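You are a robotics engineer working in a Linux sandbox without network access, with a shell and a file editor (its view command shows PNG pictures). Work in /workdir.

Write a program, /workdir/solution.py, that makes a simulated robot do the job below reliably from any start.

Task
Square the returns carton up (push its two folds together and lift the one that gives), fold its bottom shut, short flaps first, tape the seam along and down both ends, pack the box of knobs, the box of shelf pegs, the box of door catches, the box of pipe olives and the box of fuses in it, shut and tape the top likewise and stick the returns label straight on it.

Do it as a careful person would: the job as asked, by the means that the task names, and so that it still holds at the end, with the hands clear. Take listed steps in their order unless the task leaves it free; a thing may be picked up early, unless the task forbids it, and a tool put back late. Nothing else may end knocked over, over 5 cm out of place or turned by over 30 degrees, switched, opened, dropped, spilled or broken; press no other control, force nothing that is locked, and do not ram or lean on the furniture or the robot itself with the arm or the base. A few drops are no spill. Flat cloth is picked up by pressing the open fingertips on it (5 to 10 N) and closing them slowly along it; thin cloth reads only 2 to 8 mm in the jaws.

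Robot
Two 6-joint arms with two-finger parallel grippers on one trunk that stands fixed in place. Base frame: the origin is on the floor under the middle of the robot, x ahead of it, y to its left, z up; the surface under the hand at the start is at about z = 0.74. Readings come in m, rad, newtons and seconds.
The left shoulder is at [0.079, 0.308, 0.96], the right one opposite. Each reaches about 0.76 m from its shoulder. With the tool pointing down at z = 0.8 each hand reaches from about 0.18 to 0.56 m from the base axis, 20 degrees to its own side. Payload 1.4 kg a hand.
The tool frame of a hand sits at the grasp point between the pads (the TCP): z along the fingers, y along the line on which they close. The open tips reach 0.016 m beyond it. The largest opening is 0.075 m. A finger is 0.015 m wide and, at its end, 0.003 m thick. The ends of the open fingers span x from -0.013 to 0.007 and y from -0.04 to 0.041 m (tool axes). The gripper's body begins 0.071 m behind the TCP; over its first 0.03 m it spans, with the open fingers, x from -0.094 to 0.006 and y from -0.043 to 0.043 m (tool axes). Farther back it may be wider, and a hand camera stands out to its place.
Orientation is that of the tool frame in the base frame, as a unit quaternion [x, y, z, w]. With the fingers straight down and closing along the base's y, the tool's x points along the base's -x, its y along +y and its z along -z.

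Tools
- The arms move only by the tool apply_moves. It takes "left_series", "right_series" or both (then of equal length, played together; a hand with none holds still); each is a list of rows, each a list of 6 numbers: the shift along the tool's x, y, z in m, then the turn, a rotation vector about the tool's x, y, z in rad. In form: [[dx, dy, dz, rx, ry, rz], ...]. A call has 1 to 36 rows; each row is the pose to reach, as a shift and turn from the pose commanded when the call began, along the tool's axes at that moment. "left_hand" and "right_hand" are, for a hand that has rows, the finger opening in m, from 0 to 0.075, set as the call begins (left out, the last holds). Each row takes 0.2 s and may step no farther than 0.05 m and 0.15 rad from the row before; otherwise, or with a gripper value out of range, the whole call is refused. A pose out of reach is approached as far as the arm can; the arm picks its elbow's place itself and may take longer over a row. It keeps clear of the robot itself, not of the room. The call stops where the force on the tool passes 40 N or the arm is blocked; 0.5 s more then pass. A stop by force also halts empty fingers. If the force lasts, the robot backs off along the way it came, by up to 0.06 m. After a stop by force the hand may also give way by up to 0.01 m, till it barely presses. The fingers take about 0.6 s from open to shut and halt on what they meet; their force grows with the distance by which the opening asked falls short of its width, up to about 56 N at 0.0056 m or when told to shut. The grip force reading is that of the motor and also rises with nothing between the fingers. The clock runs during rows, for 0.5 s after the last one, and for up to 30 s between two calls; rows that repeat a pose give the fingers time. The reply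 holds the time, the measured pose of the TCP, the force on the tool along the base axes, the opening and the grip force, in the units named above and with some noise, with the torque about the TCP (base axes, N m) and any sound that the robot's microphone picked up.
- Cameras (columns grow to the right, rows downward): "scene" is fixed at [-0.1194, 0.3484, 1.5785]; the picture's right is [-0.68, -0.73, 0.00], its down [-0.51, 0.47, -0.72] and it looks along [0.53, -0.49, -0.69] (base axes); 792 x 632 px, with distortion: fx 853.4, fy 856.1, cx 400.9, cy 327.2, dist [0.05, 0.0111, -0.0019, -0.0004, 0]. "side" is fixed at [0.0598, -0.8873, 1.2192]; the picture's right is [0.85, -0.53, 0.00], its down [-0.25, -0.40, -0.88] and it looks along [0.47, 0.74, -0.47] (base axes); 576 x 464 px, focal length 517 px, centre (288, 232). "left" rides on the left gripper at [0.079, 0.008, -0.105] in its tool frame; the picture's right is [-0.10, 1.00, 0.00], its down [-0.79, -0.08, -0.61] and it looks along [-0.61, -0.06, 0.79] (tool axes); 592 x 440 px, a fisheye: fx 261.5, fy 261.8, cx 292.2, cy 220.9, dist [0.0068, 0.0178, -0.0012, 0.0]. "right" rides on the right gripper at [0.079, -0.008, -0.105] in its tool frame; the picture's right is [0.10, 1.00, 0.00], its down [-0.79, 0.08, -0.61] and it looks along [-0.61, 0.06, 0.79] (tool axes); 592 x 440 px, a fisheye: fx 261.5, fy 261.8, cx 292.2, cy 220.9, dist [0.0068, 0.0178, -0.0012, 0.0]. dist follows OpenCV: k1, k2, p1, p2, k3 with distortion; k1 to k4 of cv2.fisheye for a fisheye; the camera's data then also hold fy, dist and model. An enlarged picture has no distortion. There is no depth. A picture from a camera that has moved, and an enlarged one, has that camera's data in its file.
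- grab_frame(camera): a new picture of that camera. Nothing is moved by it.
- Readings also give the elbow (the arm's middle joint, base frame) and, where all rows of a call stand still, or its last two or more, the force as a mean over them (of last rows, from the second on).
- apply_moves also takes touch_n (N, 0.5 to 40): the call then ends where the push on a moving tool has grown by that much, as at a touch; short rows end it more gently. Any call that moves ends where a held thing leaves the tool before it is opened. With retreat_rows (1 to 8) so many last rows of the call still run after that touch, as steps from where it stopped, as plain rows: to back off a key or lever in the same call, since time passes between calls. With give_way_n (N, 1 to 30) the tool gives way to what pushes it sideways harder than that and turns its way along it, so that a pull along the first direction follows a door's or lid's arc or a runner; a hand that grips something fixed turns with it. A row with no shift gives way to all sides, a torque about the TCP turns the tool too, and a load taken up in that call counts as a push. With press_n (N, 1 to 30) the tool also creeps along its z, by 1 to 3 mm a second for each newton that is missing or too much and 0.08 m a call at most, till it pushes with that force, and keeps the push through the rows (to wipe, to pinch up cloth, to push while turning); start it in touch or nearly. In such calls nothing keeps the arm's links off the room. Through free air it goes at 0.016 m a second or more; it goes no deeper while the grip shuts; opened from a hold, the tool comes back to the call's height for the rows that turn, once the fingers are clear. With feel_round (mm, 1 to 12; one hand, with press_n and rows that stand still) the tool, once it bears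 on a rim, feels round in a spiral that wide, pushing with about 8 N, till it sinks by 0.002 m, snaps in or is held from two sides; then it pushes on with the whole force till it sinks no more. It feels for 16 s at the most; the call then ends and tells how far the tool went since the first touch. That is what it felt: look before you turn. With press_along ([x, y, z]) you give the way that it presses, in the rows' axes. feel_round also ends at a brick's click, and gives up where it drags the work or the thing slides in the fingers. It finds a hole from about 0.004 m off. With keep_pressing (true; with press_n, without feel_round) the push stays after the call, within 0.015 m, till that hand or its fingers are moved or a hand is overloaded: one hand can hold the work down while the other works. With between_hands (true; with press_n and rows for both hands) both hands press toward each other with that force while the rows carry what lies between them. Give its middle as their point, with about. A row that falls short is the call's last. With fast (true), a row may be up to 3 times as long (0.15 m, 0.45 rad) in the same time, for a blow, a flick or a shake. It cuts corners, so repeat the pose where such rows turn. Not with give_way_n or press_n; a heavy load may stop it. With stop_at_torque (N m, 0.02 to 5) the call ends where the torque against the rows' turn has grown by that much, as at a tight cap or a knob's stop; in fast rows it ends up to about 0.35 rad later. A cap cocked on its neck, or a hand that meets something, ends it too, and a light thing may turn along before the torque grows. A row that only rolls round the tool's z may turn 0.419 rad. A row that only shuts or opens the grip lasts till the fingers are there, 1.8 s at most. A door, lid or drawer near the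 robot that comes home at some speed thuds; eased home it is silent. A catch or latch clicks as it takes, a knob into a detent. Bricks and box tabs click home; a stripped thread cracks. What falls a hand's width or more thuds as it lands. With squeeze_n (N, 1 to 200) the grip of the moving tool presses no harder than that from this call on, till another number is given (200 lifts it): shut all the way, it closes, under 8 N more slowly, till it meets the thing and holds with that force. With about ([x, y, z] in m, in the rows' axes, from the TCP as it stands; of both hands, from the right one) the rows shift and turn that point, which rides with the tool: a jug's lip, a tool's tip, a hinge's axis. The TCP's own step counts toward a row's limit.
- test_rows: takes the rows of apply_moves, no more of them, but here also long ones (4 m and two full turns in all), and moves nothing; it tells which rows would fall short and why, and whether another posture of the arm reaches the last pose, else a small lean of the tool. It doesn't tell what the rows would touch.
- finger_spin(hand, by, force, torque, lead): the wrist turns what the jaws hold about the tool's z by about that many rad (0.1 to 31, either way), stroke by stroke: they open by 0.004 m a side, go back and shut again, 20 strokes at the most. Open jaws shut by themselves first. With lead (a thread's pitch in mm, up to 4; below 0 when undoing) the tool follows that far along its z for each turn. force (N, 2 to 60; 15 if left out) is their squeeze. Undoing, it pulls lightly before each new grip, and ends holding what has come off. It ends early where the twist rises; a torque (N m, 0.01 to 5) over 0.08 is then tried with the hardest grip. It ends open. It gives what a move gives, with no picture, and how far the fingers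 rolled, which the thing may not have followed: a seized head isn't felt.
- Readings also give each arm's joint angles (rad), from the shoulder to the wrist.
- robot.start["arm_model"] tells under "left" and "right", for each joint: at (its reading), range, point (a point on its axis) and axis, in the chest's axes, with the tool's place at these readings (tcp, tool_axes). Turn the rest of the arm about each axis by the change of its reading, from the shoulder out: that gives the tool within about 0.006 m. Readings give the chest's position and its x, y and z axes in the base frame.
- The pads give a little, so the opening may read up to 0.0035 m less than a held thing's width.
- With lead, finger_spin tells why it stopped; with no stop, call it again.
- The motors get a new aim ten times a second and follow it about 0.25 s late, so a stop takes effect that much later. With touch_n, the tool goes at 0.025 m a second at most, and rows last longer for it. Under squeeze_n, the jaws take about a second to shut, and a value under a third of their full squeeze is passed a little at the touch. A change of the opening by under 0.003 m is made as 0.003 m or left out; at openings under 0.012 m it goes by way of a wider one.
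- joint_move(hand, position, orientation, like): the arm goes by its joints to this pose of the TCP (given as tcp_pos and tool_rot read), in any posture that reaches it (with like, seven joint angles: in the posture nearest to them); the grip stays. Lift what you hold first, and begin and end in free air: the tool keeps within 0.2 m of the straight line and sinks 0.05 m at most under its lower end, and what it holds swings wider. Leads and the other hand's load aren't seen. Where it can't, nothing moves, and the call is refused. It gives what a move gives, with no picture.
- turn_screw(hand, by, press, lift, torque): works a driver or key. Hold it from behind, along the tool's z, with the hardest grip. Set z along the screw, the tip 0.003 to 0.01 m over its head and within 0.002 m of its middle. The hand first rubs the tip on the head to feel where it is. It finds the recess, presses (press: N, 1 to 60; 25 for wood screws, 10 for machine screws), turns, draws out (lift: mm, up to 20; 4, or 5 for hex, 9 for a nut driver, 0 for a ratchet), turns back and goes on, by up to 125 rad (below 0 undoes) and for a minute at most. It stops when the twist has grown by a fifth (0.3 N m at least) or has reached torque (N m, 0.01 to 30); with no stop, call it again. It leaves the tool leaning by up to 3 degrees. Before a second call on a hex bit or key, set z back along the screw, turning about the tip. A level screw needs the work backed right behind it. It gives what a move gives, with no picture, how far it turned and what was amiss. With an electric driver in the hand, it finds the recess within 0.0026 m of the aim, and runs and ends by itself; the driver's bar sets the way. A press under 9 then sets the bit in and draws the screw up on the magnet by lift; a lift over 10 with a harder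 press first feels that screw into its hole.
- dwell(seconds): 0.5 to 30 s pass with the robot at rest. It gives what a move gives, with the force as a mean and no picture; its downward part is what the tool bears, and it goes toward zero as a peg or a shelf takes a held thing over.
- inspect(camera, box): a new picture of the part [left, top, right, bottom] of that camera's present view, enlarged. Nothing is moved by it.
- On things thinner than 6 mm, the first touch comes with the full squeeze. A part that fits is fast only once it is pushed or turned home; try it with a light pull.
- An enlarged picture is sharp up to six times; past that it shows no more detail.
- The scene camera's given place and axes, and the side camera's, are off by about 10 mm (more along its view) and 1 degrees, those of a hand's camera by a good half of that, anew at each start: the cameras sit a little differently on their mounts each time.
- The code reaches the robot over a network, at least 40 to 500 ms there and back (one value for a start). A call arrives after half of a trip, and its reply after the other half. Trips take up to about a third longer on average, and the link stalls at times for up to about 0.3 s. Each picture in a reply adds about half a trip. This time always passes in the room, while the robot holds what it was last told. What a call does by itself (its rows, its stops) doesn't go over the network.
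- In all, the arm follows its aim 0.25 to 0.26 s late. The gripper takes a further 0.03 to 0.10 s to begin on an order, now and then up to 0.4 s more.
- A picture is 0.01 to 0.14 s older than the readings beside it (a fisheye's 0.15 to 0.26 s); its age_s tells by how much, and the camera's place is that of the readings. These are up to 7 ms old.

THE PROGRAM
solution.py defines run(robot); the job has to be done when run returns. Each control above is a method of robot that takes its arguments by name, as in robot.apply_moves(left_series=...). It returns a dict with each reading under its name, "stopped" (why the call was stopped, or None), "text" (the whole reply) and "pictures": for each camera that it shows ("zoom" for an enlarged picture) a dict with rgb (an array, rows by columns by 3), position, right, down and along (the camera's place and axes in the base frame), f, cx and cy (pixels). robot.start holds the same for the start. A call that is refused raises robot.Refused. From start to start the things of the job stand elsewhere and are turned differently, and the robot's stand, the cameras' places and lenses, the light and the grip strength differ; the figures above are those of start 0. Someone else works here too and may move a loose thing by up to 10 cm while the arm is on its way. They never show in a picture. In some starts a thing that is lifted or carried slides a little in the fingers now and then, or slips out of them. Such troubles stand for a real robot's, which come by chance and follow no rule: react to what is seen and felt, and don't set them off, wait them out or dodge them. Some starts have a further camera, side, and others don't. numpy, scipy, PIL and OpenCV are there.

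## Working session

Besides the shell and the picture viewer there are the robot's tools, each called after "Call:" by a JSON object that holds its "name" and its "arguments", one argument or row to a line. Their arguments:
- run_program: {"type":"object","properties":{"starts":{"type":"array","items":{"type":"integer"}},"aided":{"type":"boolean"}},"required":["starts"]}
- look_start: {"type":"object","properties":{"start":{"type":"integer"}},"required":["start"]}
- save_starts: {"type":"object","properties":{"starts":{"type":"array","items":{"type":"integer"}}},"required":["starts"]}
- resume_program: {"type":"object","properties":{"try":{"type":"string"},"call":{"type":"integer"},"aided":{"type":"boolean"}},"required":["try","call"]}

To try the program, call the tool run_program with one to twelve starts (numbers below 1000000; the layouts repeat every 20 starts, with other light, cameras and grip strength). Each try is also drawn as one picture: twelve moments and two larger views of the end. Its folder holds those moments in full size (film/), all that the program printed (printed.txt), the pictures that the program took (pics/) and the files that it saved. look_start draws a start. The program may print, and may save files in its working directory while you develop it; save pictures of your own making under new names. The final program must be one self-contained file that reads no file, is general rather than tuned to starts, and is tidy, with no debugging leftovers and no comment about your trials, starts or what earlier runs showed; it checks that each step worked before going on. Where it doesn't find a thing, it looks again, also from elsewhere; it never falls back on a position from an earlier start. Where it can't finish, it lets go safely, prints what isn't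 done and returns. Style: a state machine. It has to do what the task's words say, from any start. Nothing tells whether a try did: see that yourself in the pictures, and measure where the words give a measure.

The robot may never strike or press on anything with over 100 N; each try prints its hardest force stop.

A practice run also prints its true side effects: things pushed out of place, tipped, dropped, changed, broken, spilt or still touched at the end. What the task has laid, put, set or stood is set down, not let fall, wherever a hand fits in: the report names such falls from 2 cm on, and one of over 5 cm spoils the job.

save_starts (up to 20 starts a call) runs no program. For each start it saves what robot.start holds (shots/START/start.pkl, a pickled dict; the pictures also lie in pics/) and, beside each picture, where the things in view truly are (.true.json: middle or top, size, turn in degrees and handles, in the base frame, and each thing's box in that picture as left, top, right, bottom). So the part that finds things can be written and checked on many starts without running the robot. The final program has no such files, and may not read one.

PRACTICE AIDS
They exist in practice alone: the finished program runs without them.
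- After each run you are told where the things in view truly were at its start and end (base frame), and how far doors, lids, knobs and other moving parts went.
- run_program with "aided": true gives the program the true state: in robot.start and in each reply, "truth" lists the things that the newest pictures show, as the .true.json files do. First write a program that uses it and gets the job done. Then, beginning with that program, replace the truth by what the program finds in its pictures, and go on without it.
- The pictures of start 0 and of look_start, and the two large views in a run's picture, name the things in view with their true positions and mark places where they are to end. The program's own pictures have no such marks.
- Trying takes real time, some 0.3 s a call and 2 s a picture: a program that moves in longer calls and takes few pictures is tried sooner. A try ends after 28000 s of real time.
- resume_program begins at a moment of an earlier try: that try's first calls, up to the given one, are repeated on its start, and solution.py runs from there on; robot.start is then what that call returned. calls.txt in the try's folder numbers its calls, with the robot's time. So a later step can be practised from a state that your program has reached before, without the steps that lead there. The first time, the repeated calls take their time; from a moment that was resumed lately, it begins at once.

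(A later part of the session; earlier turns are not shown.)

```bash
cd /workdir && cat src/j_carton.py
```

```text
# ----------------------------------------------------------------------------
# Making up the carton: squaring it, standing it on end, folding its flaps and turning it over.
# ----------------------------------------------------------------------------
BOTTOM_SITES = (0.425, 0.47), (-0.15, -0.11), (-50, -48)
TOP_SITES = (0.46, 0.48), (-0.155, -0.145), (-52, -46)
FOLD_PUSH, HARD_PUSH, CLASP = 13, 27, 8.5
END = LENGTH / 2 + BOARD


def standing_carton(site):
    """The open tube on its flaps, at a place on the table."""
    return Carton(site).grounded()


def open_carton(site):
    """The carton with its bottom shut, at a place on the table."""
    return Carton(site).folded(range(4), SHUT).upended().placed(site).grounded()


def hull(T):
    """One block round a carton with its flaps straight."""
    return block(T, LENGTH + 0.03, WIDTH + 0.01, 2 * (HINGE[1] + FLAP))


def fold_fingers(carton, angle, shift, left_lean, left_out, right_out, place, force=0.0, steep=None, off=0.0):
    """Both closed hands at the folds of a lying carton whose corners stand at some angles (degrees).
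    Gives for each hand its poses and its push."""
    u = heading(yaw_of(axis(carton.T, 0)))
    v = np.cross(Z, u)
    foot = origin(carton.wall(3)) * (1, 1, 0) + (TABLE + BOARD) * Z + times(shift, u) + times(place, v)
    left_fold = foot - LENGTH / 2 * u
    right_fold = foot + LENGTH / 2 * u + WIDTH * (times(np.cos(rad(angle)), u) + times(np.sin(rad(angle)), Z))

    def leaning(lean, out):
        return axes(times(np.sin(rad(lean)), u) + times(out, v) - times(np.cos(rad(lean)), Z), x=-v)

    R = leaning(np.interp(angle, (2, 20, 45, 90, 120), (0, 7, 15, 32, 38)), right_out)
    deep = np.interp(angle, (2, 14, 45, 100), (0.007, 0.012, 0.02, 0.028))
    right = tip_at(right_fold - times(0.003 + 0.2 * deep + off, R[..., 1]) + times(deep, R[..., 2]), R)
    R = leaning(left_lean + (45 - left_lean) * np.interp(angle, (14, 100), (0, 1)), left_out)
    left = tip_at(left_fold - times(0.004 + off, u) + times(np.interp(angle, (45, 75), (0, 0.016)), Z), R)
    down = rad(np.interp(angle, (0, 60, 105), (0, 24.6, 69)) if steep is None else steep)
    push = times(force, -times(np.cos(down), u) - times(np.sin(down), Z))
    stay = (times(np.minimum(-dot(push, u) * np.interp(angle, (20, 45), (0.8, 1)), 17), u)
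            - times(np.interp(angle, (24, 60), (14, 0)) * np.minimum(np.divide(force, 8), 1), Z))
    return {"left": (left, stay), "right": (right, push)}


def flap_pinch(slant, face, place, back=0.0):
    """The tool on a flap's edge, in the flap's frame: slanted in its plane, at a place along it."""
    z = vec(np.sin(slant), 0, -np.cos(slant))
    return pose(vec(place, 0, FLAP - 0.012) - times(back, z), axes(z, y=times(face, Y)))


def flap_pinches(side, slants):
    half = (WIDTH, LENGTH)[side % 2] / 2 - 0.02
    slant, face, share = choices(rad(slants), (1, -1), (0, -0.5, 0.5, 1))
    place = np.where(share == 1, -np.sign(slant), share) * half
    return flap_pinch(slant, face, place), (0.002 * np.abs(slant) + 0.03 * np.abs(place))[:, 0]


def apart(carton, side):
    """A carton's blocks but for one upper flap, and that flap."""
    blocks = carton.blocks()
    flap = blocks.pop(3 * side + 1)
    return blocks, [flap]


def flap_tips(carton, side, angles):
    """Where a fingertip bears on the outside of a flap."""
    return at(carton.flap(side, rad(angles)), (0, -0.004, 0.066))


def wall_finger(hand, R, half, lines, force=0.0, off=0.0):
    """A closed hand on its side of a carton that reaches some way along some lines: its poses and its push."""
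    out = -SIDE[hand] * axis(lines, 0)
    return tip_at(origin(lines) + out * (half - 0.001 + off), R), force * (0.06 * Z - out)


class Folding(Boxing):
    def choose_site(self, ideal, behind):
        """A place for the carton near the ideal ones (a table of x, y and heading), with some room behind."""
        (front, _), _ = self.table
        xs, ys, yaws = ideal
        x, y, yaw = choices(xs[0] + np.arange(-0.03, 0.1, 0.005), ys[0] + np.arange(-0.07, 0.07, 0.005), np.arange(-66, -40, 2))
        sites = lying(x, y, TABLE, rad(yaw))
        foot = at(sites, vec(*choices((-1, 1), (-1, 1)), 0)[:, 0] * (LENGTH / 2, WIDTH / 2, 0))
        swing = at(sites, ground((-0.13, 0.13), (-0.1, behind), 0.05, 0.02).reshape(-1, 3))
        fixed = off_blocks(swing, self.blocks((*FIXTURES, "carton", *BOXES))).min(1)
        cost = (np.abs(x - xs[0]) + 0.7 * np.abs(y - np.interp(x, xs, ys)) + 0.002 * np.abs(yaw - np.interp(x, xs, yaws)))[:, 0]
        cost += 5 * np.maximum(front - 0.03 - foot[..., 0].min(1), 0) + 5 * np.maximum(0.015 - fixed, 0)
        site = sites[np.argmin(cost), 0]
        note("site", origin(site).round(3), deg(yaw_of(axis(site, 0))).round(), cost.min().round(3))  # DEV
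        return site

    def keep_out(self):
        """Where no box may lie while the carton is squared, stood up and turned over."""
        wall = level(self.carton.wall(3) @ pose(R=rot(X, -SHUT)), TABLE)
        way = between(wall @ pose((0.03, 0.03, 0)), self.bottom_site, np.linspace(0.3, 1, 4))
        return [block(wall @ pose((-LENGTH / 2 - 0.02, 0, 0)), 0.05, 0.07, 0.2), *(block(T, 0.26, 0.19, 0.2) for T in way),
                block(wall @ pose((LENGTH / 2 + WIDTH + 0.03, -0.05, 0)), 0.1, 0.25, 0.2),
                block(self.bottom_site @ pose((0, 0.02, 0)), 0.28, 0.25, 0.2), block(self.top_site, 0.29, 0.23, 0.2),
                block(self.bottom_site @ pose((0.15, 0, 0)), 0.2, 0.2, 0.2)]

    def plan_squaring(self):
        """How far the carton is shifted, how the fingers lean, and where along the folds they bear."""
        carton, others = self.carton, self.blocks((*FIXTURES, "carton"))
        u = axis(carton.T, 0)
        shifts = np.arange(0, 0.13, 0.02)
        bent = Carton(carton.T, rad(140))
        bent = bent.placed(shifted(bent.T, origin(carton.wall(3)) - origin(bent.wall(3))))
        P = np.concatenate([at(T, vec(*choices(*[np.linspace(-1, 1, 9)] * 2), 0)[:, 0, [0, 2, 1]] * half)
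                            for T, half in bent.blocks()[6:9]])
        room = off_blocks(P + times(shifts, u)[:, None], others).min(1)
        shift = shifts[np.argmax(np.minimum(room, 0.02) - 0.01 * np.abs(shifts - 0.02))]
        left_lean, left_out, right_out, place = choices((15, 23, 31, 39), (0.1, 0.3, 0.5), (0.1, 0.25, 0.4, 0.55), (0, -0.025, 0.025))
        angle = np.array([2, 21, 45, 70, 105, 137])
        fingers = fold_fingers(carton, angle, shift * np.interp(angle, (70, 105), (0, 1)), left_lean, left_out, right_out,
                               place, vec(FOLD_PUSH, HARD_PUSH - 2, 7, 5.5, 5.5, 6))
        before = fold_fingers(carton, angle[:1], 0, left_lean, left_out, right_out, place, off=0.014)
        scores = []
        for hand, (poses, push) in fingers.items():
            count = len(angle) - (hand == "left")
            poses, push = chained(raised(before[hand][0], 0.04), poses[:, :count]), np.insert(push[:count], 0, 0, 0)
            scores.append(self.rate(hand, poses, but=("table", "carton"), gripped=self.room["table"],
                                    wrench=np.hstack([push, 0 * push])))
        score = np.minimum(np.min(scores, 0), 0.012) - (0.0004 * (left_lean - 15) + 0.004 * (left_out + right_out) + 0.08 * np.abs(place))[:, 0]
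        k = best(score + 0.01, "square the carton")
        note("  squaring", shift, left_lean[k], left_out[k], right_out[k], place[k], scores[0][k].round(3), scores[1][k].round(3))  # DEV
        return shift, [v[k, 0] for v in (left_lean, left_out, right_out, place)]

    def open_out(self):
        """Pushes the flat carton's folds together, lifts the right one, and bends the corners well past square."""
        shift, style = self.plan_squaring()

        def fingers(angle, force=0.0, hands=HANDS, **more):
            angle = np.atleast_1d(angle).astype(float)
            moved = shift * (1 if "steep" in more else np.interp(angle, (max(start, 70), 105), (0, 1)))
            found = fold_fingers(carton, angle, moved, *style, force, **more)
            return {hand: Path(*found[hand]) for hand in hands}

        def follow(angles):
            self.move(fingers(angles, np.minimum(FOLD_PUSH, 5 / np.sin(rad(np.minimum(angles, 65))))), speed=0.05, turn=0.4)
            for hand in HANDS:
                if norm(self.off_course(hand)) > 0.06:
                    raise Trouble(f"the {hand} finger has lost its fold")

        def span():
            return norm(at(self.arms["left"].now, TIP) - at(self.arms["right"].now, TIP))

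        carton = self.carton
        start = max(deg(carton.corner), 2)
        self.travel({hand: raised(path.poses[0], 0.05) for hand, path in fingers(start, off=0.014).items()}, dict.fromkeys(HANDS, 0))
        self.confirm_carton()
        carton = self.carton
        self.move({hand: raised(path.poses, vec(0.03, 0.005)) for hand, path in fingers(start, off=0.014).items()})
        self.settle(*HANDS)
        self.move({hand: raised(path.poses, -0.002) for hand, path in fingers(start, off=0.01).items()}, speed=0.05)
        self.move(fingers(start, 3), speed=0.05)
        flat = span()
        for most in (HARD_PUSH, HARD_PUSH + 3, HARD_PUSH + 6) if start < 10 else ():
            follow(np.linspace(2, 12, 5))
            self.move(fingers(vec(15, 18, 21, 24, 27), vec(18, most - 4, most, most - 5, 12)), speed=0.15, brief=True)
            follow(np.linspace(30, 42, 5))
            note("  span", round(flat, 4), round(span(), 4))  # DEV
            if span() < flat - 0.008:
                break
        else:
            if start < 10:
                raise Trouble("neither fold gives")
        follow(np.linspace(max(start, 45 * (start < 10)), 105, 20))
        left, u = self.arms["left"].now, axis(carton.T, 0)
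        self.move({"left": chained(shifted(left, 0.02 * (Z - u)), shifted(left, 0.14 * Z - 0.1 * u))})
        most = 137 + 2 * min(self.tries[self.state], 3)
        self.move(fingers(np.arange(105, most + 1, 2), 6, ["right"], steep=75), speed=0.05, hold=10)
        angles = np.arange(most, 84, -4)
        self.move(fingers(angles, np.interp(angles, (90, most), (0, 6)), ["right"], steep=75), speed=0.06)
        self.move({"right": shifted(self.arms["right"].goal, 0.05 * Z + 0.03 * u)})
        return shifted(carton.wall(3), shift * u)

    def lying_tube(self, wall, corner):
        tube = Carton(self.carton.T, corner)
        return tube.placed(shifted(tube.T, origin(wall) - origin(tube.wall(3))))

    def shapes(self):
        carton = self.carton
        if self.state <= State.SQUARE:
            return [carton, *(self.lying_tube(carton.wall(3), rad(corner)) for corner in (2, 16, 32, 50, 68, 85))]
        rolls = (0, 1, 2, -1) if self.state is State.TURN else (0, 1) if self.state < State.BOTTOM_TAPE else ()
        return [carton, *(carton.placed(level(carton.T, TABLE) @ pose(R=rot(X, k * SHUT))).grounded() for k in rolls)]

    def square(self):
        if self.carton.corner < rad(78):
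            self.eyes.expect(self.lying_tube(self.open_out(), rad(85)), carton_doubt(0.012, 0.06, 0.08))
            self.stand_back()
            self.watch()
        if self.carton.corner < rad(78):
            raise Trouble("the carton isn't square")

    def tipping(self, tilt, low, high):
        """The lying tube's poses as it is tipped onto its far end by some angles (degrees) and carried to the site."""
        edge = vec(0, -WIDTH / 2 - BOARD, -HINGE[1] - FLAP)
        start = lying(*at(self.carton.T, edge)[:2], TABLE, yaw_of(axis(self.carton.T, 0)))
        s = np.clip((tilt - low) / (high - low), 0, 1)
        foot = raised(between(start, self.site @ pose(edge * Y), s), np.interp(s, (0, 0.2, 0.8, 1), (0, 0.015, 0.015, 0)))
        return foot @ pose(R=rot(X, rad(90 - tilt))) @ pose(-edge)

    def standing(self, grip, tilt, low, high):
        """The tool's poses on the uppermost flap as the tube is tipped. It turns only from low to high."""
        flap = inv(self.carton.T) @ self.carton.flap(1, self.carton.flaps[1, 1])
        turned, placed = (self.tipping(t, low, high) @ flap @ grip for t in (np.clip(tilt, low, high), tilt))
        return pose(origin(placed), turned[..., :3, :3])

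    def plan_standing(self):
        grips, cost = flap_pinches(1, np.arange(-60, 61, 10))
        plans = []
        for hand, low, high in [(hand, low, high) for hand in HANDS for low in (15, 28, 38) for high in (70, 80)]:
            room = 1
            for tilt in (0, low, (low + high) / 2, high, 90):
                poses = self.standing(grips, np.array([tilt], float), low, high)
                solid, flap = apart(self.carton.placed(self.tipping(tilt, low, high)), 1)
                poses = chained(backed(poses, 0.04), poses) if tilt in (0, 90) else poses
                room = np.minimum(room, self.rate(hand, poses, 0.04, ["carton"], solid, gripped=flap))
            score = np.minimum(room, 0.015) - 1.5 * cost + 0.0001 * (high - low) - 0.005 * (low > 30) + self.whim(len(cost))
            plans.append((score.max(), hand, grips[np.argmax(score), 0], low, high))
        return plans[best(np.array([plan[0] for plan in plans]) + 0.006, "stand the carton up")][1:]

    def stand(self):
        """Stands the tube on its top flaps, by its uppermost bottom flap. That is pinched for the middle part
        of the way; before and after, it lies loosely between the fingers."""
        hand, grip, low, high = self.plan_standing()
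        note("  stand", hand, low, high, origin(grip).round(3), axis(grip, 2).round(2))  # DEV

        def poses(*tilts):
            return self.standing(grip, np.hstack(tilts).astype(float), low, high)

        tilts = np.linspace(0, 90, 7)
        self.approach(hand, chained(backed(poses(0), 0.045), poses(tilts)), 0.06,
                      sweep=[hull(T) for T in self.tipping(tilts, low, high)])
        self.confirm_carton()
        self.move({hand: chained(backed(poses(0), 0.03), poses(0))}, speed=0.08)
        self.move({hand: poses(3)}, speed=0.03, grip={hand: 0.022 if low < 30 else 0.03})
        self.move({hand: poses(np.linspace(3, low, 6))}, speed=0.06, grip={hand: 0}, squeeze_n=10)
        self.pinch(hand)
        self.arms[hand].take(CARTON_WEIGHT, at(inv(poses(low)[0]), origin(self.tipping(low, low, high))))
        self.move({hand: poses(np.linspace(low, high, 11)[1:-1])}, turn=0.5)
        self.arms[hand].let_go()
        self.move({hand: poses(high)}, speed=0.04)
        self.move({hand: poses(np.linspace(high, 90, 6))}, speed=0.06, grip={hand: 0.024})
        self.move({hand: backed(poses(90), 0.045)}, speed=0.06, grip={hand: 0.06})
        upright = Carton(self.tipping(90, low, high), self.carton.corner)
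        self.eyes.expect(upright, carton_doubt(0.012, 0.08, 0.06, dict.fromkeys(LONG, 0.1)))
        self.stand_back()
        self.watch()
        if not self.on_end():
            raise Trouble("the carton hasn't stayed on end")

    def on_end(self):
        return axis(self.carton.T, 2)[2] > 0.9

    def pinch(self, hand):
        self.grip({hand: 0}, squeeze_n=40)
        if not 0.0009 < self.arms[hand].width < 0.008:
            raise Trouble(f"the {hand} hand has missed the flap")

    def plan_pinch(self, side, cartons, why):
        """The hand and the grip that can follow a flap through some states of the carton."""
        grips, cost = flap_pinches(side, np.arange(-90, 91, 10))
        plans = []
        for hand in HANDS:
            room = 1
            for carton in cartons:
                poses = carton.flap(side, carton.flaps[1, side]) @ grips
                solid, flap = apart(carton, side)
                poses, width = (chained(backed(poses, 0.045), poses), 0.04) if carton is cartons[0] else (poses, 0)
                room = np.minimum(room, self.rate(hand, poses, width, ["carton"], solid + self.load(), gripped=flap))
            score = np.minimum(room, 0.015) - cost
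            plans.append((score.max() + 0.006, hand, grips[np.argmax(score), 0]))
        plan = max(plans, key=lambda plan: plan[0])
        note("  pinch", why, side, plan[1], round(plan[0], 4), origin(plan[2]).round(3), axis(plan[2], 2).round(2))  # DEV
        return plan

    def take_flap(self, hand, side, grip, later, sweep=()):
        """Pinches a flap, with the other arm clear of the poses that are to follow."""
        def pinching():
            return self.carton.flap(side, self.carton.flaps[1, side]) @ grip

        self.approach(hand, chained(backed(pinching(), 0.045), later), 0.05, sweep=sweep)
        self.confirm_carton()
        self.move({hand: chained(backed(pinching(), 0.03), pinching())}, speed=0.08)
        self.pinch(hand)

    def set_at(self, site):
        """The carton as it would stand at a place on the table."""
        return self.carton.placed(raised(site, origin(self.carton.T)[2] - TABLE))

    def draw_to(self, goal):
        """Draws the carton to where it is to stand: by a long flap or, if it is shut, between two fingertips."""
        def on_way(share):
            return self.carton.placed(between(self.carton.T, goal.T, share))

        if self.least(LONG) > 70:
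            return self.slide(goal)
        plans = [(*self.plan_pinch(side, [self.carton, on_way(0.5), goal], "centre"), side) for side in LONG]
        _, hand, grip, side = plans[best(np.array([plan[0] for plan in plans]), "draw the carton into place")]
        self.take_flap(hand, side, grip, goal.flap(side, self.carton.flaps[1, side]) @ grip, goal.blocks())
        way = np.array([on_way(share).flap(side, self.carton.flaps[1, side]) @ grip for share in np.linspace(0, 1, 6)])
        self.move({hand: way}, speed=0.06, turn=0.4, hold=1)
        self.move({hand: backed(way[-1], 0.045)}, speed=0.06, grip={hand: 0.05})
        self.eyes.expect(on_way(1), carton_doubt(0.01, 0.06, 0.04, {side: 0.1}))
        self.watch()

    def centre(self):
        """Draws the carton to the site, unless it is there."""
        def overhang(carton):
            return self.table[0][0] - corners(carton.blocks()[::3])[:, 0].min()

        for _ in range(3):
            goal = self.set_at(self.site)
            distance, angle = gap(self.carton.T, goal.T)
            if (max(distance, 0.15 * angle) < (0.016 if self.tries[self.state] else 0.028)
                    and overhang(self.carton) < max(0.035, overhang(goal) + 0.01)):
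                return
            self.draw_to(goal)

    def crease(self, side):
        """Pinches a flap and turns it in, so that its crease gives."""
        start = self.carton.flaps[1, side]
        for angle in rad([[45], [58, 45]][side % 2]):
            score, hand, grip = self.plan_pinch(side, [self.carton.folded([side], a) for a in np.linspace(start, angle, 3)], "crease")
            if score > 0.004:
                break
        best(np.array([score]), "fold a flap")
        rest, (down, twist) = 0.43 * angle, [(4, 0.3), (5, 0.45)][side % 2]
        self.take_flap(hand, side, grip, self.carton.flap(side, np.linspace(start, angle, 3)) @ grip)
        hinge = axis(self.carton.hinge(side), 0)
        poses = self.carton.flap(side, np.linspace(self.carton.flaps[1, side], angle, 12)[1:]) @ grip
        self.move({hand: Path(poses, -down * Z, NOWHERE, -twist * hinge)}, speed=0.05, turn=0.45, hold=3)
        loose = self.carton.flap(side, rest) @ grip
        self.move({hand: loose}, speed=0.06, grip={hand: 0.05})
        self.move({hand: backed(loose, 0.045)})
        self.eyes.expect(self.carton.folded([side], rest), carton_doubt(0.008, 0.06, 0.05, {side: 0.15}))
        self.watch()

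    def plan_push(self, sides, angles):
        """For each hand, the tool axes with which its fingertip can push its flap through some angles."""
        carton, found = self.carton, {}
        R = aimed(*choices(rad(np.arange(-180, 180, 20)), rad(np.arange(10, 61, 10)), rad(np.arange(-180, 180, 30))))
        for hand, side in sides.items():
            poses = tip_at(flap_tips(carton, side, angles), R)
            room = self.rate(hand, backed(poses[:, :1], 0.05))
            for i, angle in enumerate(angles):
                bent = carton.folded(sides.values(), rad(angle + 8)).blocks()
                room = np.minimum(room, self.rate(hand, poses[:, i:i + 1], but=["carton"], touched=bent + self.load()))
            score = np.minimum(room, 0.015) + 0.004 * np.minimum(R[:, 0, :, 2] @ axis(carton.wall(side), 1), 0.5)
            keep = np.argsort(-score)[:120:2]
            arm = self.arms[hand]
            found[hand] = R[keep, 0], score[keep], arm.balls(arm.linkage.inverse(poses[keep])[0], 0)
        (left, left_score, (P, radii)), (right, right_score, other) = found["left"], found["right"]
        room = np.array([off_balls(middles, radii, *other).min(-1) for middles in P])
        score = np.minimum(np.minimum.outer(left_score, right_score), room - 0.006) + 0.2 * np.add.outer(left_score, right_score)
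        i, j = np.unravel_index(np.argmax(score), score.shape)
        return score[i, j], {"left": left[i], "right": right[j]}

    def push_pair(self, pair, most, rest):
        """Pushes two opposite flaps in together, to some angle (degrees), and lets them spring back."""
        start = deg(min(self.carton.flaps[1, side] for side in pair)) - 12
        sides = dict(zip(HANDS, sorted(pair, key=lambda side: -origin(self.carton.wall(side))[1])))
        score, R = self.plan_push(sides, np.linspace(start, min(most, 135), 4))
        best(np.array([score + 0.004]), "push two flaps in")

        def fingers(angles, forces=(0.0, 0.0)):
            return {hand: Path(tip_at(flap_tips(self.carton, side, row), R[hand]),
                               times(force, axis(self.carton.flap(side, rad(row)), 1)))
                    for (hand, side), row, force in zip(sides.items(), angles * np.ones((2, 1)), forces)}

        def reached():
            _, y, z = np.transpose([at(inv(self.carton.hinge(side)) @ self.arms[hand].now, TIP) for hand, side in sides.items()])
            note("    tips", (deg(np.arctan2(y, z)) + 3.5).round(), np.hypot(y, z).round(3))  # DEV
            return deg(np.arctan2(y, z)) + 3.5

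        self.travel({hand: backed(path.poses[0], 0.045) for hand, path in fingers(vec(start)).items()}, dict.fromkeys(HANDS, 0))
        self.confirm_carton()
        self.move(fingers(vec(start)))
        aim, angle, forces = start, np.full(2, start), np.full(2, 4.0)
        for _ in range(12):
            before, angle = angle, reached()
            stalled = (aim == most) & (angle < before + 2) & ((angle > most - 10) | (forces > 9))
            if np.all((angle > most - 4) | stalled):
                break
            forces = np.clip(forces + 10 * rad(aim - angle - 4), 2, 10)
            angles = np.linspace(min(max(angle.min(), aim - 10), most), min(most, angle.min() + 30), 7)[1:]
            self.move(fingers(angles, forces), speed=0.09)
            aim = angles[-1]
        back = np.linspace(np.minimum(aim, angle + 8), rest - 25, 12).T
        self.move(fingers(back[:, :1], forces), hold=6)
        reached()  # DEV
        self.move(fingers(back, np.interp(back, (rest, most), (0, 2))))
        self.eyes.expect(self.carton.folded(pair, rad(rest)), carton_doubt(0.008, 0.06, 0.05, dict.fromkeys(pair, 0.1)))
        self.retreat(HANDS)
        self.stand_back()
        self.watch()

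    def least(self, pair):
        return deg(min(self.carton.flaps[1, side] for side in pair))

    def fold_short(self):
        """Folds the short flaps so far past shut that they stay level."""
        self.centre()
        for side in SHORT:
            if self.least([side]) < 12:
                self.crease(side)
        for most in (149, 160):
            if self.least(SHORT) < 84:
                self.push_pair(SHORT, most, 0.59 * most)
        if self.least(SHORT) < 80:
            raise Trouble("the short flaps don't stay down")

    def fold_long(self):
        """Folds the long flaps so far that one hand can hold both down."""
        self.centre()
        for side in LONG:
            if self.least([side]) < 12:
                self.crease(side)
        if self.least(LONG) < 44:
            self.push_pair(LONG, 92, 52)
        if self.least(LONG) < 40:
            raise Trouble("the long flaps don't stay folded")

    def plan_clasp(self, lines, half=END):
        """How well two fingertips can press on opposite walls of the carton along some lines,
        and a function that gives each hand's poses and push for that."""
        R = aimed(*choices(rad(np.arange(-180, 180, 15)), rad(np.arange(20, 81, 10)), rad(np.arange(-180, 180, 30))))
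        chosen, scores = {}, []
        for hand, arm in self.arms.items():
            room, strain = self.rate(hand, wall_finger(hand, R, half, lines[[0, -1]], off=0.03)[0], but=["carton"]), 0.7
            for line in lines[:, None]:
                poses, push = wall_finger(hand, R, half, line, CLASP)
                wrench, walls = np.hstack([push, 0 * push]), [block(line[0], 2 * half - BOARD, 0.3, 0.3)]
                room = np.minimum(room, self.rate(hand, poses, but=["carton"], touched=walls, wrench=wrench))
                strain = np.maximum(strain, arm.strain(poses, arm.bearing(poses, wrench)[1])[:, 0])
            score = np.minimum(room, 0.012) + 0.01 * R[:, 0, :, 2] @ unit(push[0]) - 0.02 * strain + self.whim(len(R))
            k = int(np.argmax(np.where(room > 0, score, -1)))
            chosen[hand] = R[k, 0]
            scores.append(room[k])
            note("  clasp", hand, room[k].round(3), strain[k].round(2), R[k, 0, :, 2].round(2))  # DEV
        return min(scores), lambda hand, *how: wall_finger(hand, chosen[hand], half, *how)

    def clasp(self, fingers, line):
        """Presses a fingertip on either side of the carton, where a line in its frame comes out.
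        If one of them slides off its spot under the load, it is set on again with a lead."""
        self.travel({hand: fingers(hand, self.carton.T @ line, 0, 0.03)[0] for hand in HANDS}, dict.fromkeys(HANDS, 0))
        self.confirm_carton()
        line = self.carton.T @ line
        self.carry(fingers, line, 0, 0.01, speed=0.1)
        self.settle(*HANDS)
        for last in (False, False, True):
            self.carry(fingers, line, 0)
            self.carry(fingers, line)
            misses = [along(line, (0, 1, 1) * along(inv(line), at(arm.now, TIP) - at(arm.goal, TIP))) for arm in self.arms.values()]
            note("  clasp misses", (1000 * np.array(misses)).round(1).tolist())  # DEV
            if last or np.max(np.abs(misses) * (0.6, 0.6, 1)) < 0.004:
                return
            self.carry(fingers, line, 0, 0.008, speed=0.08)
            for arm, miss in zip(self.arms.values(), misses):
                arm.trim = arm.trim - arm.linkage.step(arm.meant, np.append(np.clip(miss, -0.008, 0.008), NOWHERE))
            self.carry(fingers, line, 0, 0.006)

    def carry(self, fingers, lines, force=CLASP, off=0.0, speed=0.05, hold=0):
        self.move({hand: Path(*fingers(hand, lines.reshape(-1, 4, 4), force, off)) for hand in HANDS}, speed, hold=hold)

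    def unclasp(self, fingers, line, carton):
        self.carry(fingers, line, 0, 0.03, speed=0.06)
        self.eyes.expect(carton, carton_doubt(0.012, 0.06, 0.01, dict.fromkeys(range(4), 0.07)))
        self.stand_back()
        self.watch()

    def slide(self, goal):
        """Slides the shut carton over the table, held by its ends or by its long walls."""
        way = between(self.carton.T, goal.T, np.linspace(0, 1, 7))
        plans = [(*self.plan_clasp(way[::3] @ line, half), line)
                 for line, half in ((pose(), END), (pose(R=rot(Z, -SHUT)), WIDTH / 2 + BOARD))]
        _, fingers, line = plans[best(np.array([plan[0] for plan in plans]), "slide the carton into place")]
        self.clasp(fingers, line)
        self.carry(fingers, way @ line, hold=2)
        self.unclasp(fingers, goal.T @ line, goal)

    def turn_over(self):
        """Lifts the carton between two fingertips that lie toward its open end, so that it swings round,
        carries it to the site and rolls it down onto its taped bottom. While it stands on its flaps,
        the fingertips lie a little to one side, so that it tips."""
        def lifting():
            start = self.carton.T @ pivot
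            height = origin(start)[2]
            return level(start, height) @ pose(vec(0, way * vec(0, 0.015, 0.035, 0.05), vec(0, 0.37, 0.66, 1) * (TABLE + radius + 0.026 - height)))

        way = -1 if axis(self.carton.T, 2) @ axis(self.top_site, 1) > 0.5 else 1
        aside, up = 0.024 * (axis(self.carton.T, 2)[2] < -0.5), 0.04
        pivot, edge = pose((0, way * aside, up)), WIDTH / 2 + BOARD / 2
        radius, last = math.hypot(edge + aside, LID + up), math.atan2(edge + aside, LID + up)
        arc, radii = last * vec(-0.2, 0, 0.25, 0.5, 0.75, 1), radius + vec(0.024, 0.01, -0.003, -0.006, -0.006, -0.005)
        for farther in (0.015, 0, 0.03):
            down = self.top_site @ pose(vec(0, way * (radii * np.sin(arc) - edge) + farther * (way > 0), radii * np.cos(arc)))
            down = chained(down, self.top_site @ pose((0, way * aside, LID + up - 0.004)))
            score, fingers = self.plan_clasp(chained(lifting()[[0, -1]], down[[0, 3, -2, -1]]))
            if score > 0.003:
                break
        best(np.array([score]), "turn the carton over")
        self.clasp(fingers, pivot)
        self.carry(fingers, lifting()[1:], speed=0.04, hold=4)
        self.hanging()  # DEV
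        self.carry(fingers, between(lifting()[-1], down[0], vec(0.5, 1)), speed=0.06)
        self.hanging()  # DEV
        self.carry(fingers, down[1:], speed=0.045)
        self.unclasp(fingers, down[-1], self.carton.placed(self.top_site).grounded())

    def hanging(self):  # DEV
        os.makedirs("see", exist_ok=True); cv2.imwrite(f"see/{self.calls():04d}_hang.jpg", self.robot.grab_frame(camera="scene")["pictures"]["scene"]["rgb"][:, :, ::-1])  # DEV
```

```bash
cd /workdir && grep -E "^===|!!!" runs/065_start206/trace.txt | cut -c1-220; cat runs/065_start206/printed.txt | head -30; cat tv.sh
```

```text
=== SURVEY call 0 t=0.0 real 0
=== CLEAR call 30 t=38.0 real 98
=== SQUARE call 110 t=154.3 real 306
!!! TROUBLE SQUARE stopped in row 9 (right hand): the force on the tool passed its limit at 40 N (the readings are from after the stop)
=== SQUARE call 130 t=186.5 real 365
=== SQUARE call 138 t=192.3 real 422
=== STAND call 138 t=192.3 real 422
!!! TROUBLE STAND the carton has moved
=== STAND call 148 t=236.3 real 531
=== STAND call 153 t=238.7 real 542
=== BOTTOM_SHORT call 173 t=272.1 real 635
!!! TROUBLE BOTTOM_SHORT right hand out of reach, approached as far as the arm can
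!!! in recovery ease_off left hand out of reach, approached as far as the arm can
=== BOTTOM_SHORT call 218 t=324.7 real 780
!!! TROUBLE BOTTOM_SHORT left hand out of reach, approached as far as the arm can
!!! in recovery ease_off left hand out of reach, approached as far as the arm can
=== BOTTOM_SHORT call 226 t=332.2 real 803
=== BOTTOM_SHORT call 234 t=337.2 real 840
=== BOTTOM_LONG call 299 t=428.9 real 1133
=== BOTTOM_TAPE call 347 t=489.6 real 1302
=== TURN call 475 t=656.9 real 1784
=== PACK call 501 t=689.2 real 1888
=== PACK call 538 t=753.4 real 2038
!!! TROUBLE PACK the right hand doesn't get down round the shelf pegs
=== PACK call 552 t=775.2 real 2080
=== PACK call 557 t=781.3 real 2098
=== PACK call 599 t=842.0 real 2239
!!! TROUBLE PACK the door catches can't be found
=== PACK call 628 t=883.1 real 2343
=== PACK call 633 t=886.9 real 2355
!!! TROUBLE PACK the door catches isn't where it was thought to be
=== PACK call 661 t=924.7 real 2443
=== PACK call 666 t=928.0 real 2454
!!! TROUBLE PACK right hand out of reach, approached as far as the arm can
While trying to square the carton up: stopped in row 9 (right hand): the force on the tool passed its limit at 40 N (the readings are from after the stop).
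While trying to stand it on end: the carton has moved.
While trying to fold the bottom's short flaps: right hand out of reach, approached as far as the arm can.
While backing off: left hand out of reach, approached as far as the arm can.
While trying to fold the bottom's short flaps: left hand out of reach, approached as far as the arm can.
While backing off: left hand out of reach, approached as far as the arm can.
While trying to pack the boxes: the right hand doesn't get down round the shelf pegs.
While trying to pack the boxes: the door catches can't be found.
While trying to pack the boxes: the door catches isn't where it was thought to be.
While trying to pack the boxes: right hand out of reach, approached as far as the arm can.
Not done: pack the boxes; fold the top's short flaps; fold the top's long flaps; tape the top; put the tape gun back; peel the label off; lay it on the carton; press it on.
#!/bin/bash
# tv.sh RUN START PATTERN [before] [after] [nth] : trace lines round a pattern
f=$(ls -d /workdir/runs/${1}*_start$2)/trace.txt
n=$(grep -n -- "$3" $f | sed -n "${6:-1}p" | cut -d: -f1); sed -n "$((n-${4:-10}>0?n-${4:-10}:1)),$((n+${5:-5}))p" $f | grep -v "plan get" | sed 's/^ *//' | cut -c1-${W:-190}
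```

```bash
cd /workdir && cat src/c_motion.py
```

```text
# ----------------------------------------------------------------------------
# Moving the arms.
# ----------------------------------------------------------------------------
ROW_TIME, ROW_SHIFT, ROW_TURN, ROWS = 0.2, 0.049, 0.148, 36
SIDE = {"left": 1, "right": -1}
PARKED = {hand: pose((0.27, 0.5 * side, 1.0), aimed(0.75 * side, 0.35)) for hand, side in SIDE.items()}


class Slipped(Trouble):
    """A held thing has left the fingers."""


class Crowded(Trouble):
    """The robot would stop a move, since it takes an arm too near itself or the other one."""


class Path:
    """Poses for a tool, and how it is to push in each: with a force at a point of the tool, and a twist."""

    def __init__(self, poses, force=NOWHERE, point=TIP, twist=NOWHERE):
        self.poses = np.reshape(poses, (-1, 4, 4))
        force = np.broadcast_to(force, (len(self.poses), 3))
        self.wrench = np.hstack([force, twist + np.cross(along(self.poses, point), force)])


class Arm:
    """One arm: where it is, where it is meant to be, and what it holds."""

    def __init__(self, hand, reply):
        self.hand = hand
        self.linkage = AS_READ[hand]
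        self.read(reply)
        self.rest()
        self.let_go()

    def read(self, reply):
        R = Rotation.from_quat(reply[self.hand + "_tool_rot"]).as_matrix()
        self.reported = pose(reply[self.hand + "_tcp_pos"], R)
        self.readings = AS_READ[self.hand].inverse(self.reported)[0]
        self.angles = reply[self.hand + "_joint angles"]
        self.width = reply[self.hand + "_gripper_width"]

    def rest(self):
        """Takes the present posture for the one that is commanded."""
        self.meant = self.sent = self.readings
        self.wrench, self.trend, self.trim = np.zeros((3, 6))

    def take(self, weight, middle, balls=NO_BALLS):
        self.weight, self.middle, self.held = weight, middle, balls

    def let_go(self):
        self.take(0.0, NOWHERE)

    @property
    def joints(self):
        """The readings, less what the joints give under the present load."""
        return self.readings - self.linkage.give * (self.sent - self.readings)

    @property
    def now(self):
        return self.linkage.forward(self.joints)

    @property
    def goal(self):
        return self.linkage.forward(self.meant)

    def balls(self, Q=None, width=None):
        return self.linkage.balls(self.joints if Q is None else Q, self.width if width is None else width, self.held)

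    def bearing(self, poses, wrench):
        """The postures for some poses, and those to command so that the soft joints hold them under load."""
        Q = self.linkage.inverse(poses)[0]
        load = np.concatenate(np.broadcast_arrays(Z, np.cross(along(poses, self.middle), Z)), -1) * self.weight
        return Q, Q + self.linkage.torques(Q, wrench + load) * (1 + self.linkage.give) / STIFFNESS

    def strain(self, poses, loaded):
        """How far commanded postures lie ahead of their poses, as a share of what an arm bears for long."""
        distance, angle = gap(self.linkage.forward(loaded), poses)
        return np.maximum(distance / 0.12, angle / 0.42)

    def commands(self, poses, wrench, brief=False):
        """The postures to command for a row of poses, each joint led by as much as friction holds it back."""
        (Q, loaded), trends = self.bearing(poses, wrench), []
        if not brief:
            loaded = Q + times(1 / np.maximum(self.strain(poses, loaded), 1), loaded - Q)
        for step in np.diff(np.vstack([self.meant, Q]), axis=0):
            self.trend = np.clip(self.trend + step / 0.006, -1, 1)
            trends.append(self.trend)
        self.meant, self.wrench = Q[-1], wrench[-1]
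        return np.clip(loaded + FRICTION_LAG * trends + self.trim, JOINT_LOW, JOINT_HIGH)


class Motion:
    """Plans free ways for the two arms, and turns poses in the base frame into rows."""

    def __init__(self, robot):
        self.robot = robot
        self.arms = {hand: Arm(hand, robot.start) for hand in HANDS}
        self.room = dict(FIXTURES)
        self.heard = []

    def read(self, reply):
        for arm in self.arms.values():
            arm.read(reply)
        self.heard += [sound.strip() for sound in str(reply.get("heard") or "").split(",") if sound]
        self.reply = reply  # DEV
        return reply

    def blocks(self, but=()):
        return [b for name, blocks in self.room.items() if name not in but for b in blocks]

    def rate(self, hand, poses, width=0.0, but=(), solid=(), held=NO_BALLS, wrench=None, **exempt):
        """How well an arm can take each row of poses: about its least gap, in m, or below zero.
        A stretched elbow rates low, since the force readings run wild there."""
        arm = self.arms[hand]
        Q, spare = arm.linkage.inverse(poses)
        if wrench is not None:
            loaded = arm.bearing(poses, wrench)[1]
            spare = np.minimum(spare, 0.05 + np.minimum(loaded - JOINT_LOW, JOINT_HIGH - loaded).min(-1))
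        spare = np.atleast_1d(spare.min(-1))
        score, reached = spare - 1, spare > 0.04
        if reached.any():
            Q = Q.reshape(-1, *Q.shape[-2:])[reached]
            gaps = gaps_of(arm.linkage.balls(Q, width, held), [*self.blocks(but), *solid], **exempt)
            gaps = np.minimum(gaps, 0.0025 + 0.07 * np.maximum(Q[..., 2] - STRETCHED, 0))
            score[reached] = np.minimum(gaps.min(-1), 0.08 * spare[reached])
        return score

    def move(self, paths, speed=0.1, turn=0.7, grip=None, hold=0, brief=False, **options):
        """Takes each hand of paths through its poses, all in step, and sets the grips that are named."""
        paths = {hand: path if isinstance(path, Path) else Path(path) for hand, path in paths.items()}
        count = max([len(path.poses) for path in paths.values()] + [1])
        ways, lengths = {}, np.zeros(count)
        for hand in {*paths, *(grip or ())}:
            arm = self.arms[hand]
            poses, wrench = arm.goal[None], arm.wrench[None]
            if hand in paths:
                poses, wrench = np.concatenate([poses, paths[hand].poses]), np.vstack([wrench, paths[hand].wrench])
            index = np.minimum(np.arange(count + 1), len(poses) - 1)
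            ways[hand] = poses[index], wrench[index]
            told = arm.linkage.forward(arm.bearing(*ways[hand])[1])
            distance, angle = gap(told[:-1], told[1:])
            lengths = np.max([lengths, distance / (speed * ROW_TIME), angle / (turn * ROW_TIME)], 0)
        marks = np.concatenate([[0], np.cumsum(lengths + 1e-6)])
        stops = [0] + [marks[i + 1] for i in range(count) if i == count - 1 or lengths[i:i + 2].max() > 1]
        rows = np.concatenate([np.linspace(a, b, math.ceil(b - a) + 1)[1:] for a, b in zip(stops, stops[1:])])
        place = np.interp(np.pad(rows, (0, hold), "edge"), marks, np.arange(count + 1))
        i = np.minimum(place.astype(int), count - 1)
        s = place - i
        self.send({hand: self.arms[hand].commands(between(poses[i], poses[i + 1], s),
                                                  wrench[i] + times(s, wrench[i + 1] - wrench[i]), brief)
                   for hand, (poses, wrench) in ways.items()}, grip, **options)

    def send(self, postures, grip=None, tested=False, **options):
        """Plays rows of postures, with more of them between those that lie too far apart."""
        postures = {hand: np.vstack([self.arms[hand].sent, Q]) for hand, Q in postures.items()}
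        while True:
            poses = {hand: AS_READ[hand].forward(Q) for hand, Q in postures.items()}
            steps = [np.maximum(*np.divide(gap(T[:-1], T[1:]), [[ROW_SHIFT], [ROW_TURN]])) for T in poses.values()]
            long = np.flatnonzero(np.max(steps, 0) > 1)
            if not len(long):
                break
            postures = {hand: np.insert(Q, long + 1, (Q[long] + Q[long + 1]) / 2, 0) for hand, Q in postures.items()}
        call = {hand + "_hand": float(np.clip(width, 0, OPEN)) for hand, width in (grip or {}).items()}
        first = 0
        while first < len(steps[0]):
            rows = {hand: inv(T[first]) @ T[first + 1:first + 1 + ROWS] for hand, T in poses.items()}
            wide = np.max([gap(S, pose())[1] for S in rows.values()], 0) > 2.6
            n = int(np.argmax(wide)) if wide.any() else len(wide)
            series = {hand + "_series": np.hstack([origin(S), rotvec(S[:, :3, :3])])[:n].round(6).tolist() for hand, S in rows.items()}
            if tested and any("fall short" in key for key in self.robot.test_rows(**series)):
                note("!!! crowded", self.robot.test_rows(**series)["text"][:200])  # DEV
                for arm in map(self.arms.get, postures):
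                    arm.meant = arm.joints
                raise Crowded("the arms are in each other's way")
            reply = self.read(self.robot.apply_moves(**series, **call, **options))
            first, call = first + n, {}
            for hand, Q in postures.items():
                self.arms[hand].sent = Q[first]
            self.trace(postures, first == len(steps[0]))  # DEV
            self.check(reply, postures)

    def check(self, reply, hands):
        """Raises Trouble if a call was cut short, with the commanded poses known again."""
        short = [key for key in reply if key.startswith(("left hand", "right hand"))]
        if not reply["stopped"] and not short:
            return
        for hand in sorted(HANDS, key=lambda hand: hand in hands):
            self.anchor(self.arms[hand])
        why = reply["stopped"] or short[0]
        raise (Slipped if "left the tool" in why else Trouble)(why.split(";")[0])

    def anchor(self, arm):
        """Commands an arm to stay where it is."""
        arm.rest()
        turn = Rotation.from_matrix(arm.reported[:3, :3]).as_quat()
        try:
            self.read(self.robot.joint_move(hand=arm.hand, position=origin(arm.reported).tolist(),
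                                            orientation=turn.tolist(), like=arm.angles))
        except self.robot.Refused:
            arm.rest()

    def grip(self, widths, hold=2, **options):
        self.move({}, grip=widths, hold=hold, **options)

    def off_course(self, hand):
        arm = self.arms[hand]
        return origin(arm.now) - origin(arm.goal)

    def settle(self, *hands, within=0.002):
        """Takes up what the joints' friction has left of the way to the poses that are meant.
        A hand that is farther off has met something, and is left as it is."""
        for most in (0.014, 0.022, 0.022):
            postures = {}
            for arm in map(self.arms.get, hands):
                distance, angle = gap(arm.now, arm.goal)
                if within < max(distance, 0.1 * angle) < most:
                    left = np.clip(arm.linkage.step(arm.meant, nudge_between(arm.now, arm.goal)), -0.06, 0.06)
                    trend = np.where(np.abs(left) > 0.002, np.sign(left), arm.trend)
                    arm.trim = arm.trim + np.where(trend * arm.trend > 0, left, 0)
                    arm.trend = trend
                    postures[arm.hand] = arm.commands(arm.goal[None], arm.wrench[None]).repeat(2, 0)
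            if not postures:
                return
            self.send(postures)
            hands, within = list(postures), 1.4 * within

    def way(self, hand, T, width, other, margin, wary=0.0):
        """Postures along a free way to a pose, with the other arm in the posture given, if any; or None.
        A wary way keeps so much farther from that arm."""
        arm, solid = self.arms[hand], self.blocks()
        partner = (vec(0, 0, -9)[None], vec(0.0)) if other is None else self.arms[OTHER[hand]].balls(other)
        goal = np.clip(arm.linkage.inverse(T)[0], JOINT_LOW, JOINT_HIGH)
        if gaps_of(arm.balls(goal, width), [], other=partner) < 0.002:
            return None

        def gaps(Q):
            """Besides the gaps: the wrist stays ahead of the shoulder, and the elbow bent."""
            out = dot(arm.linkage.chain(Q)[0][..., 4, :] - SHOULDER[hand], heading(Q[..., 0]))
            balls = arm.balls(Q, width)
            bent = np.minimum(out - 0.03, 0.1 * (Q[..., 2] - STRETCHED))
            return np.stack([np.minimum(gaps_of(balls, solid), bent), off_balls(*balls, *partner) - wary], -1)

        return route(arm.meant, goal, gaps, margin)

    def ways(self, goals, widths, margin, wary=0.0):
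        """A free way for each hand, if they go one after the other; or None."""
        orders = [list(goals), list(goals)[::-1]][:len(goals)]
        for order, margin in [(order, m) for m in (margin, margin / 2, margin / 5) for order in orders]:
            ways, other = {}, self.arms[OTHER[order[0]]].joints
            for hand in order:
                ways[hand] = self.way(hand, goals[hand], widths[hand], other, margin, wary)
                if ways[hand] is None:
                    break
                other = ways[hand][-1]
            else:
                return ways
        for hand in goals: note("  no way", hand, origin(self.arms[hand].now).round(2), origin(goals[hand]).round(2), "other", origin(self.arms[OTHER[hand]].now).round(2), [(n, round(float(gaps_of(self.arms[hand].balls(Q, widths[hand]), b)), 3)) for Q in (self.arms[hand].meant, self.arms[hand].linkage.inverse(goals[hand])[0]) for n, b in self.room.items() if gaps_of(self.arms[hand].balls(Q, widths[hand]), b) < 0.01], [round(float(gaps_of(self.arms[hand].balls(Q, widths[hand]), [], other=self.arms[OTHER[hand]].balls())), 3) for Q in (self.arms[hand].meant, self.arms[hand].linkage.inverse(goals[hand])[0])])  # DEV
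        return None

    def travel(self, goals, grip=None, margin=0.025):
        """Goes to poses through free air, round whatever is in the way."""
        grip = grip or {}
        widths = {hand: max(self.arms[hand].width, grip.get(hand, 0)) for hand in goals}
        for wary in (0, 0.015, 0.03, 0.05):
            ways = self.ways(goals, widths, margin, wary)
            if ways is None and len(goals) == 2 and goals is not PARKED:
                self.travel(PARKED)
                ways = self.ways(goals, widths, margin, wary)
            if ways is None:
                break
            with contextlib.suppress(Crowded):
                return self.follow(ways, widths, grip, margin + 2 * wary)
        raise Trouble("an arm finds no free way")

    def follow(self, ways, widths, grip, margin):
        """Takes the arms along free ways: both at once where they keep a margin between them, else in turn."""
        turns = [{hand: Q} for hand, Q in ways.items()]
        if len(ways) == 2:
            count = max(map(len, ways.values()))
            both = {hand: ndimage.zoom(Q, (count / len(Q), 1), order=1, mode="nearest") for hand, Q in ways.items()}
            left, right = (self.arms[hand].balls(both[hand], widths[hand]) for hand in HANDS)
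            if off_balls(*left, *right).min() > margin:
                turns = [both]
        for postures in turns:
            for hand in postures:
                self.arms[hand].trim = np.zeros(6)
            self.move({hand: self.arms[hand].linkage.forward(Q) for hand, Q in postures.items()}, 0.23, 0.68,
                      {hand: grip[hand] for hand in postures if hand in grip}, hold=1, tested=True)

    def calls(self):  # DEV
        return getattr(self.robot, "_n", 1) - 1 + getattr(self, "base", 0)  # DEV

    def trace(self, hands, last):  # DEV
        reply = self.reply  # DEV
        s = f"[{self.calls()}] t={reply['time_s']:.1f}"  # DEV
        for h in sorted(hands):  # DEV
            arm = self.arms[h]  # DEV
            e = (origin(arm.now) - origin(arm.goal)) * 1000 * last  # DEV
            a = deg(gap(arm.now, arm.goal)[1]) * last  # DEV
            s += f" {h[0]} p={(origin(arm.now) * 1000).round().astype(int).tolist()} e={e.round().astype(int).tolist()} a={a:.0f}{' q=%.2f/%.2f' % (arm.readings[2], arm.sent[2]) if arm.readings[2] < 0.85 else ''} F={np.round(reply[h + '_force']).astype(int).tolist()} w={arm.width * 1000:.0f}{'/%.0f' % reply[h + '_gripper_force'] if reply[h + '_gripper_force'] > 3 and arm.width > 0.0009 else ''}".replace(", ", ",")  # DEV
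        s += "".join(f" | {k}: {v}" for k, v in reply.items() if v and not k.startswith(("left_", "right_", "chest", "text", "time_s", "pictures", "truth", "arm_model", "stops so", "stopped in")) and "joints allow" not in k)  # DEV
        note("   ", s[:300])  # DEV
```

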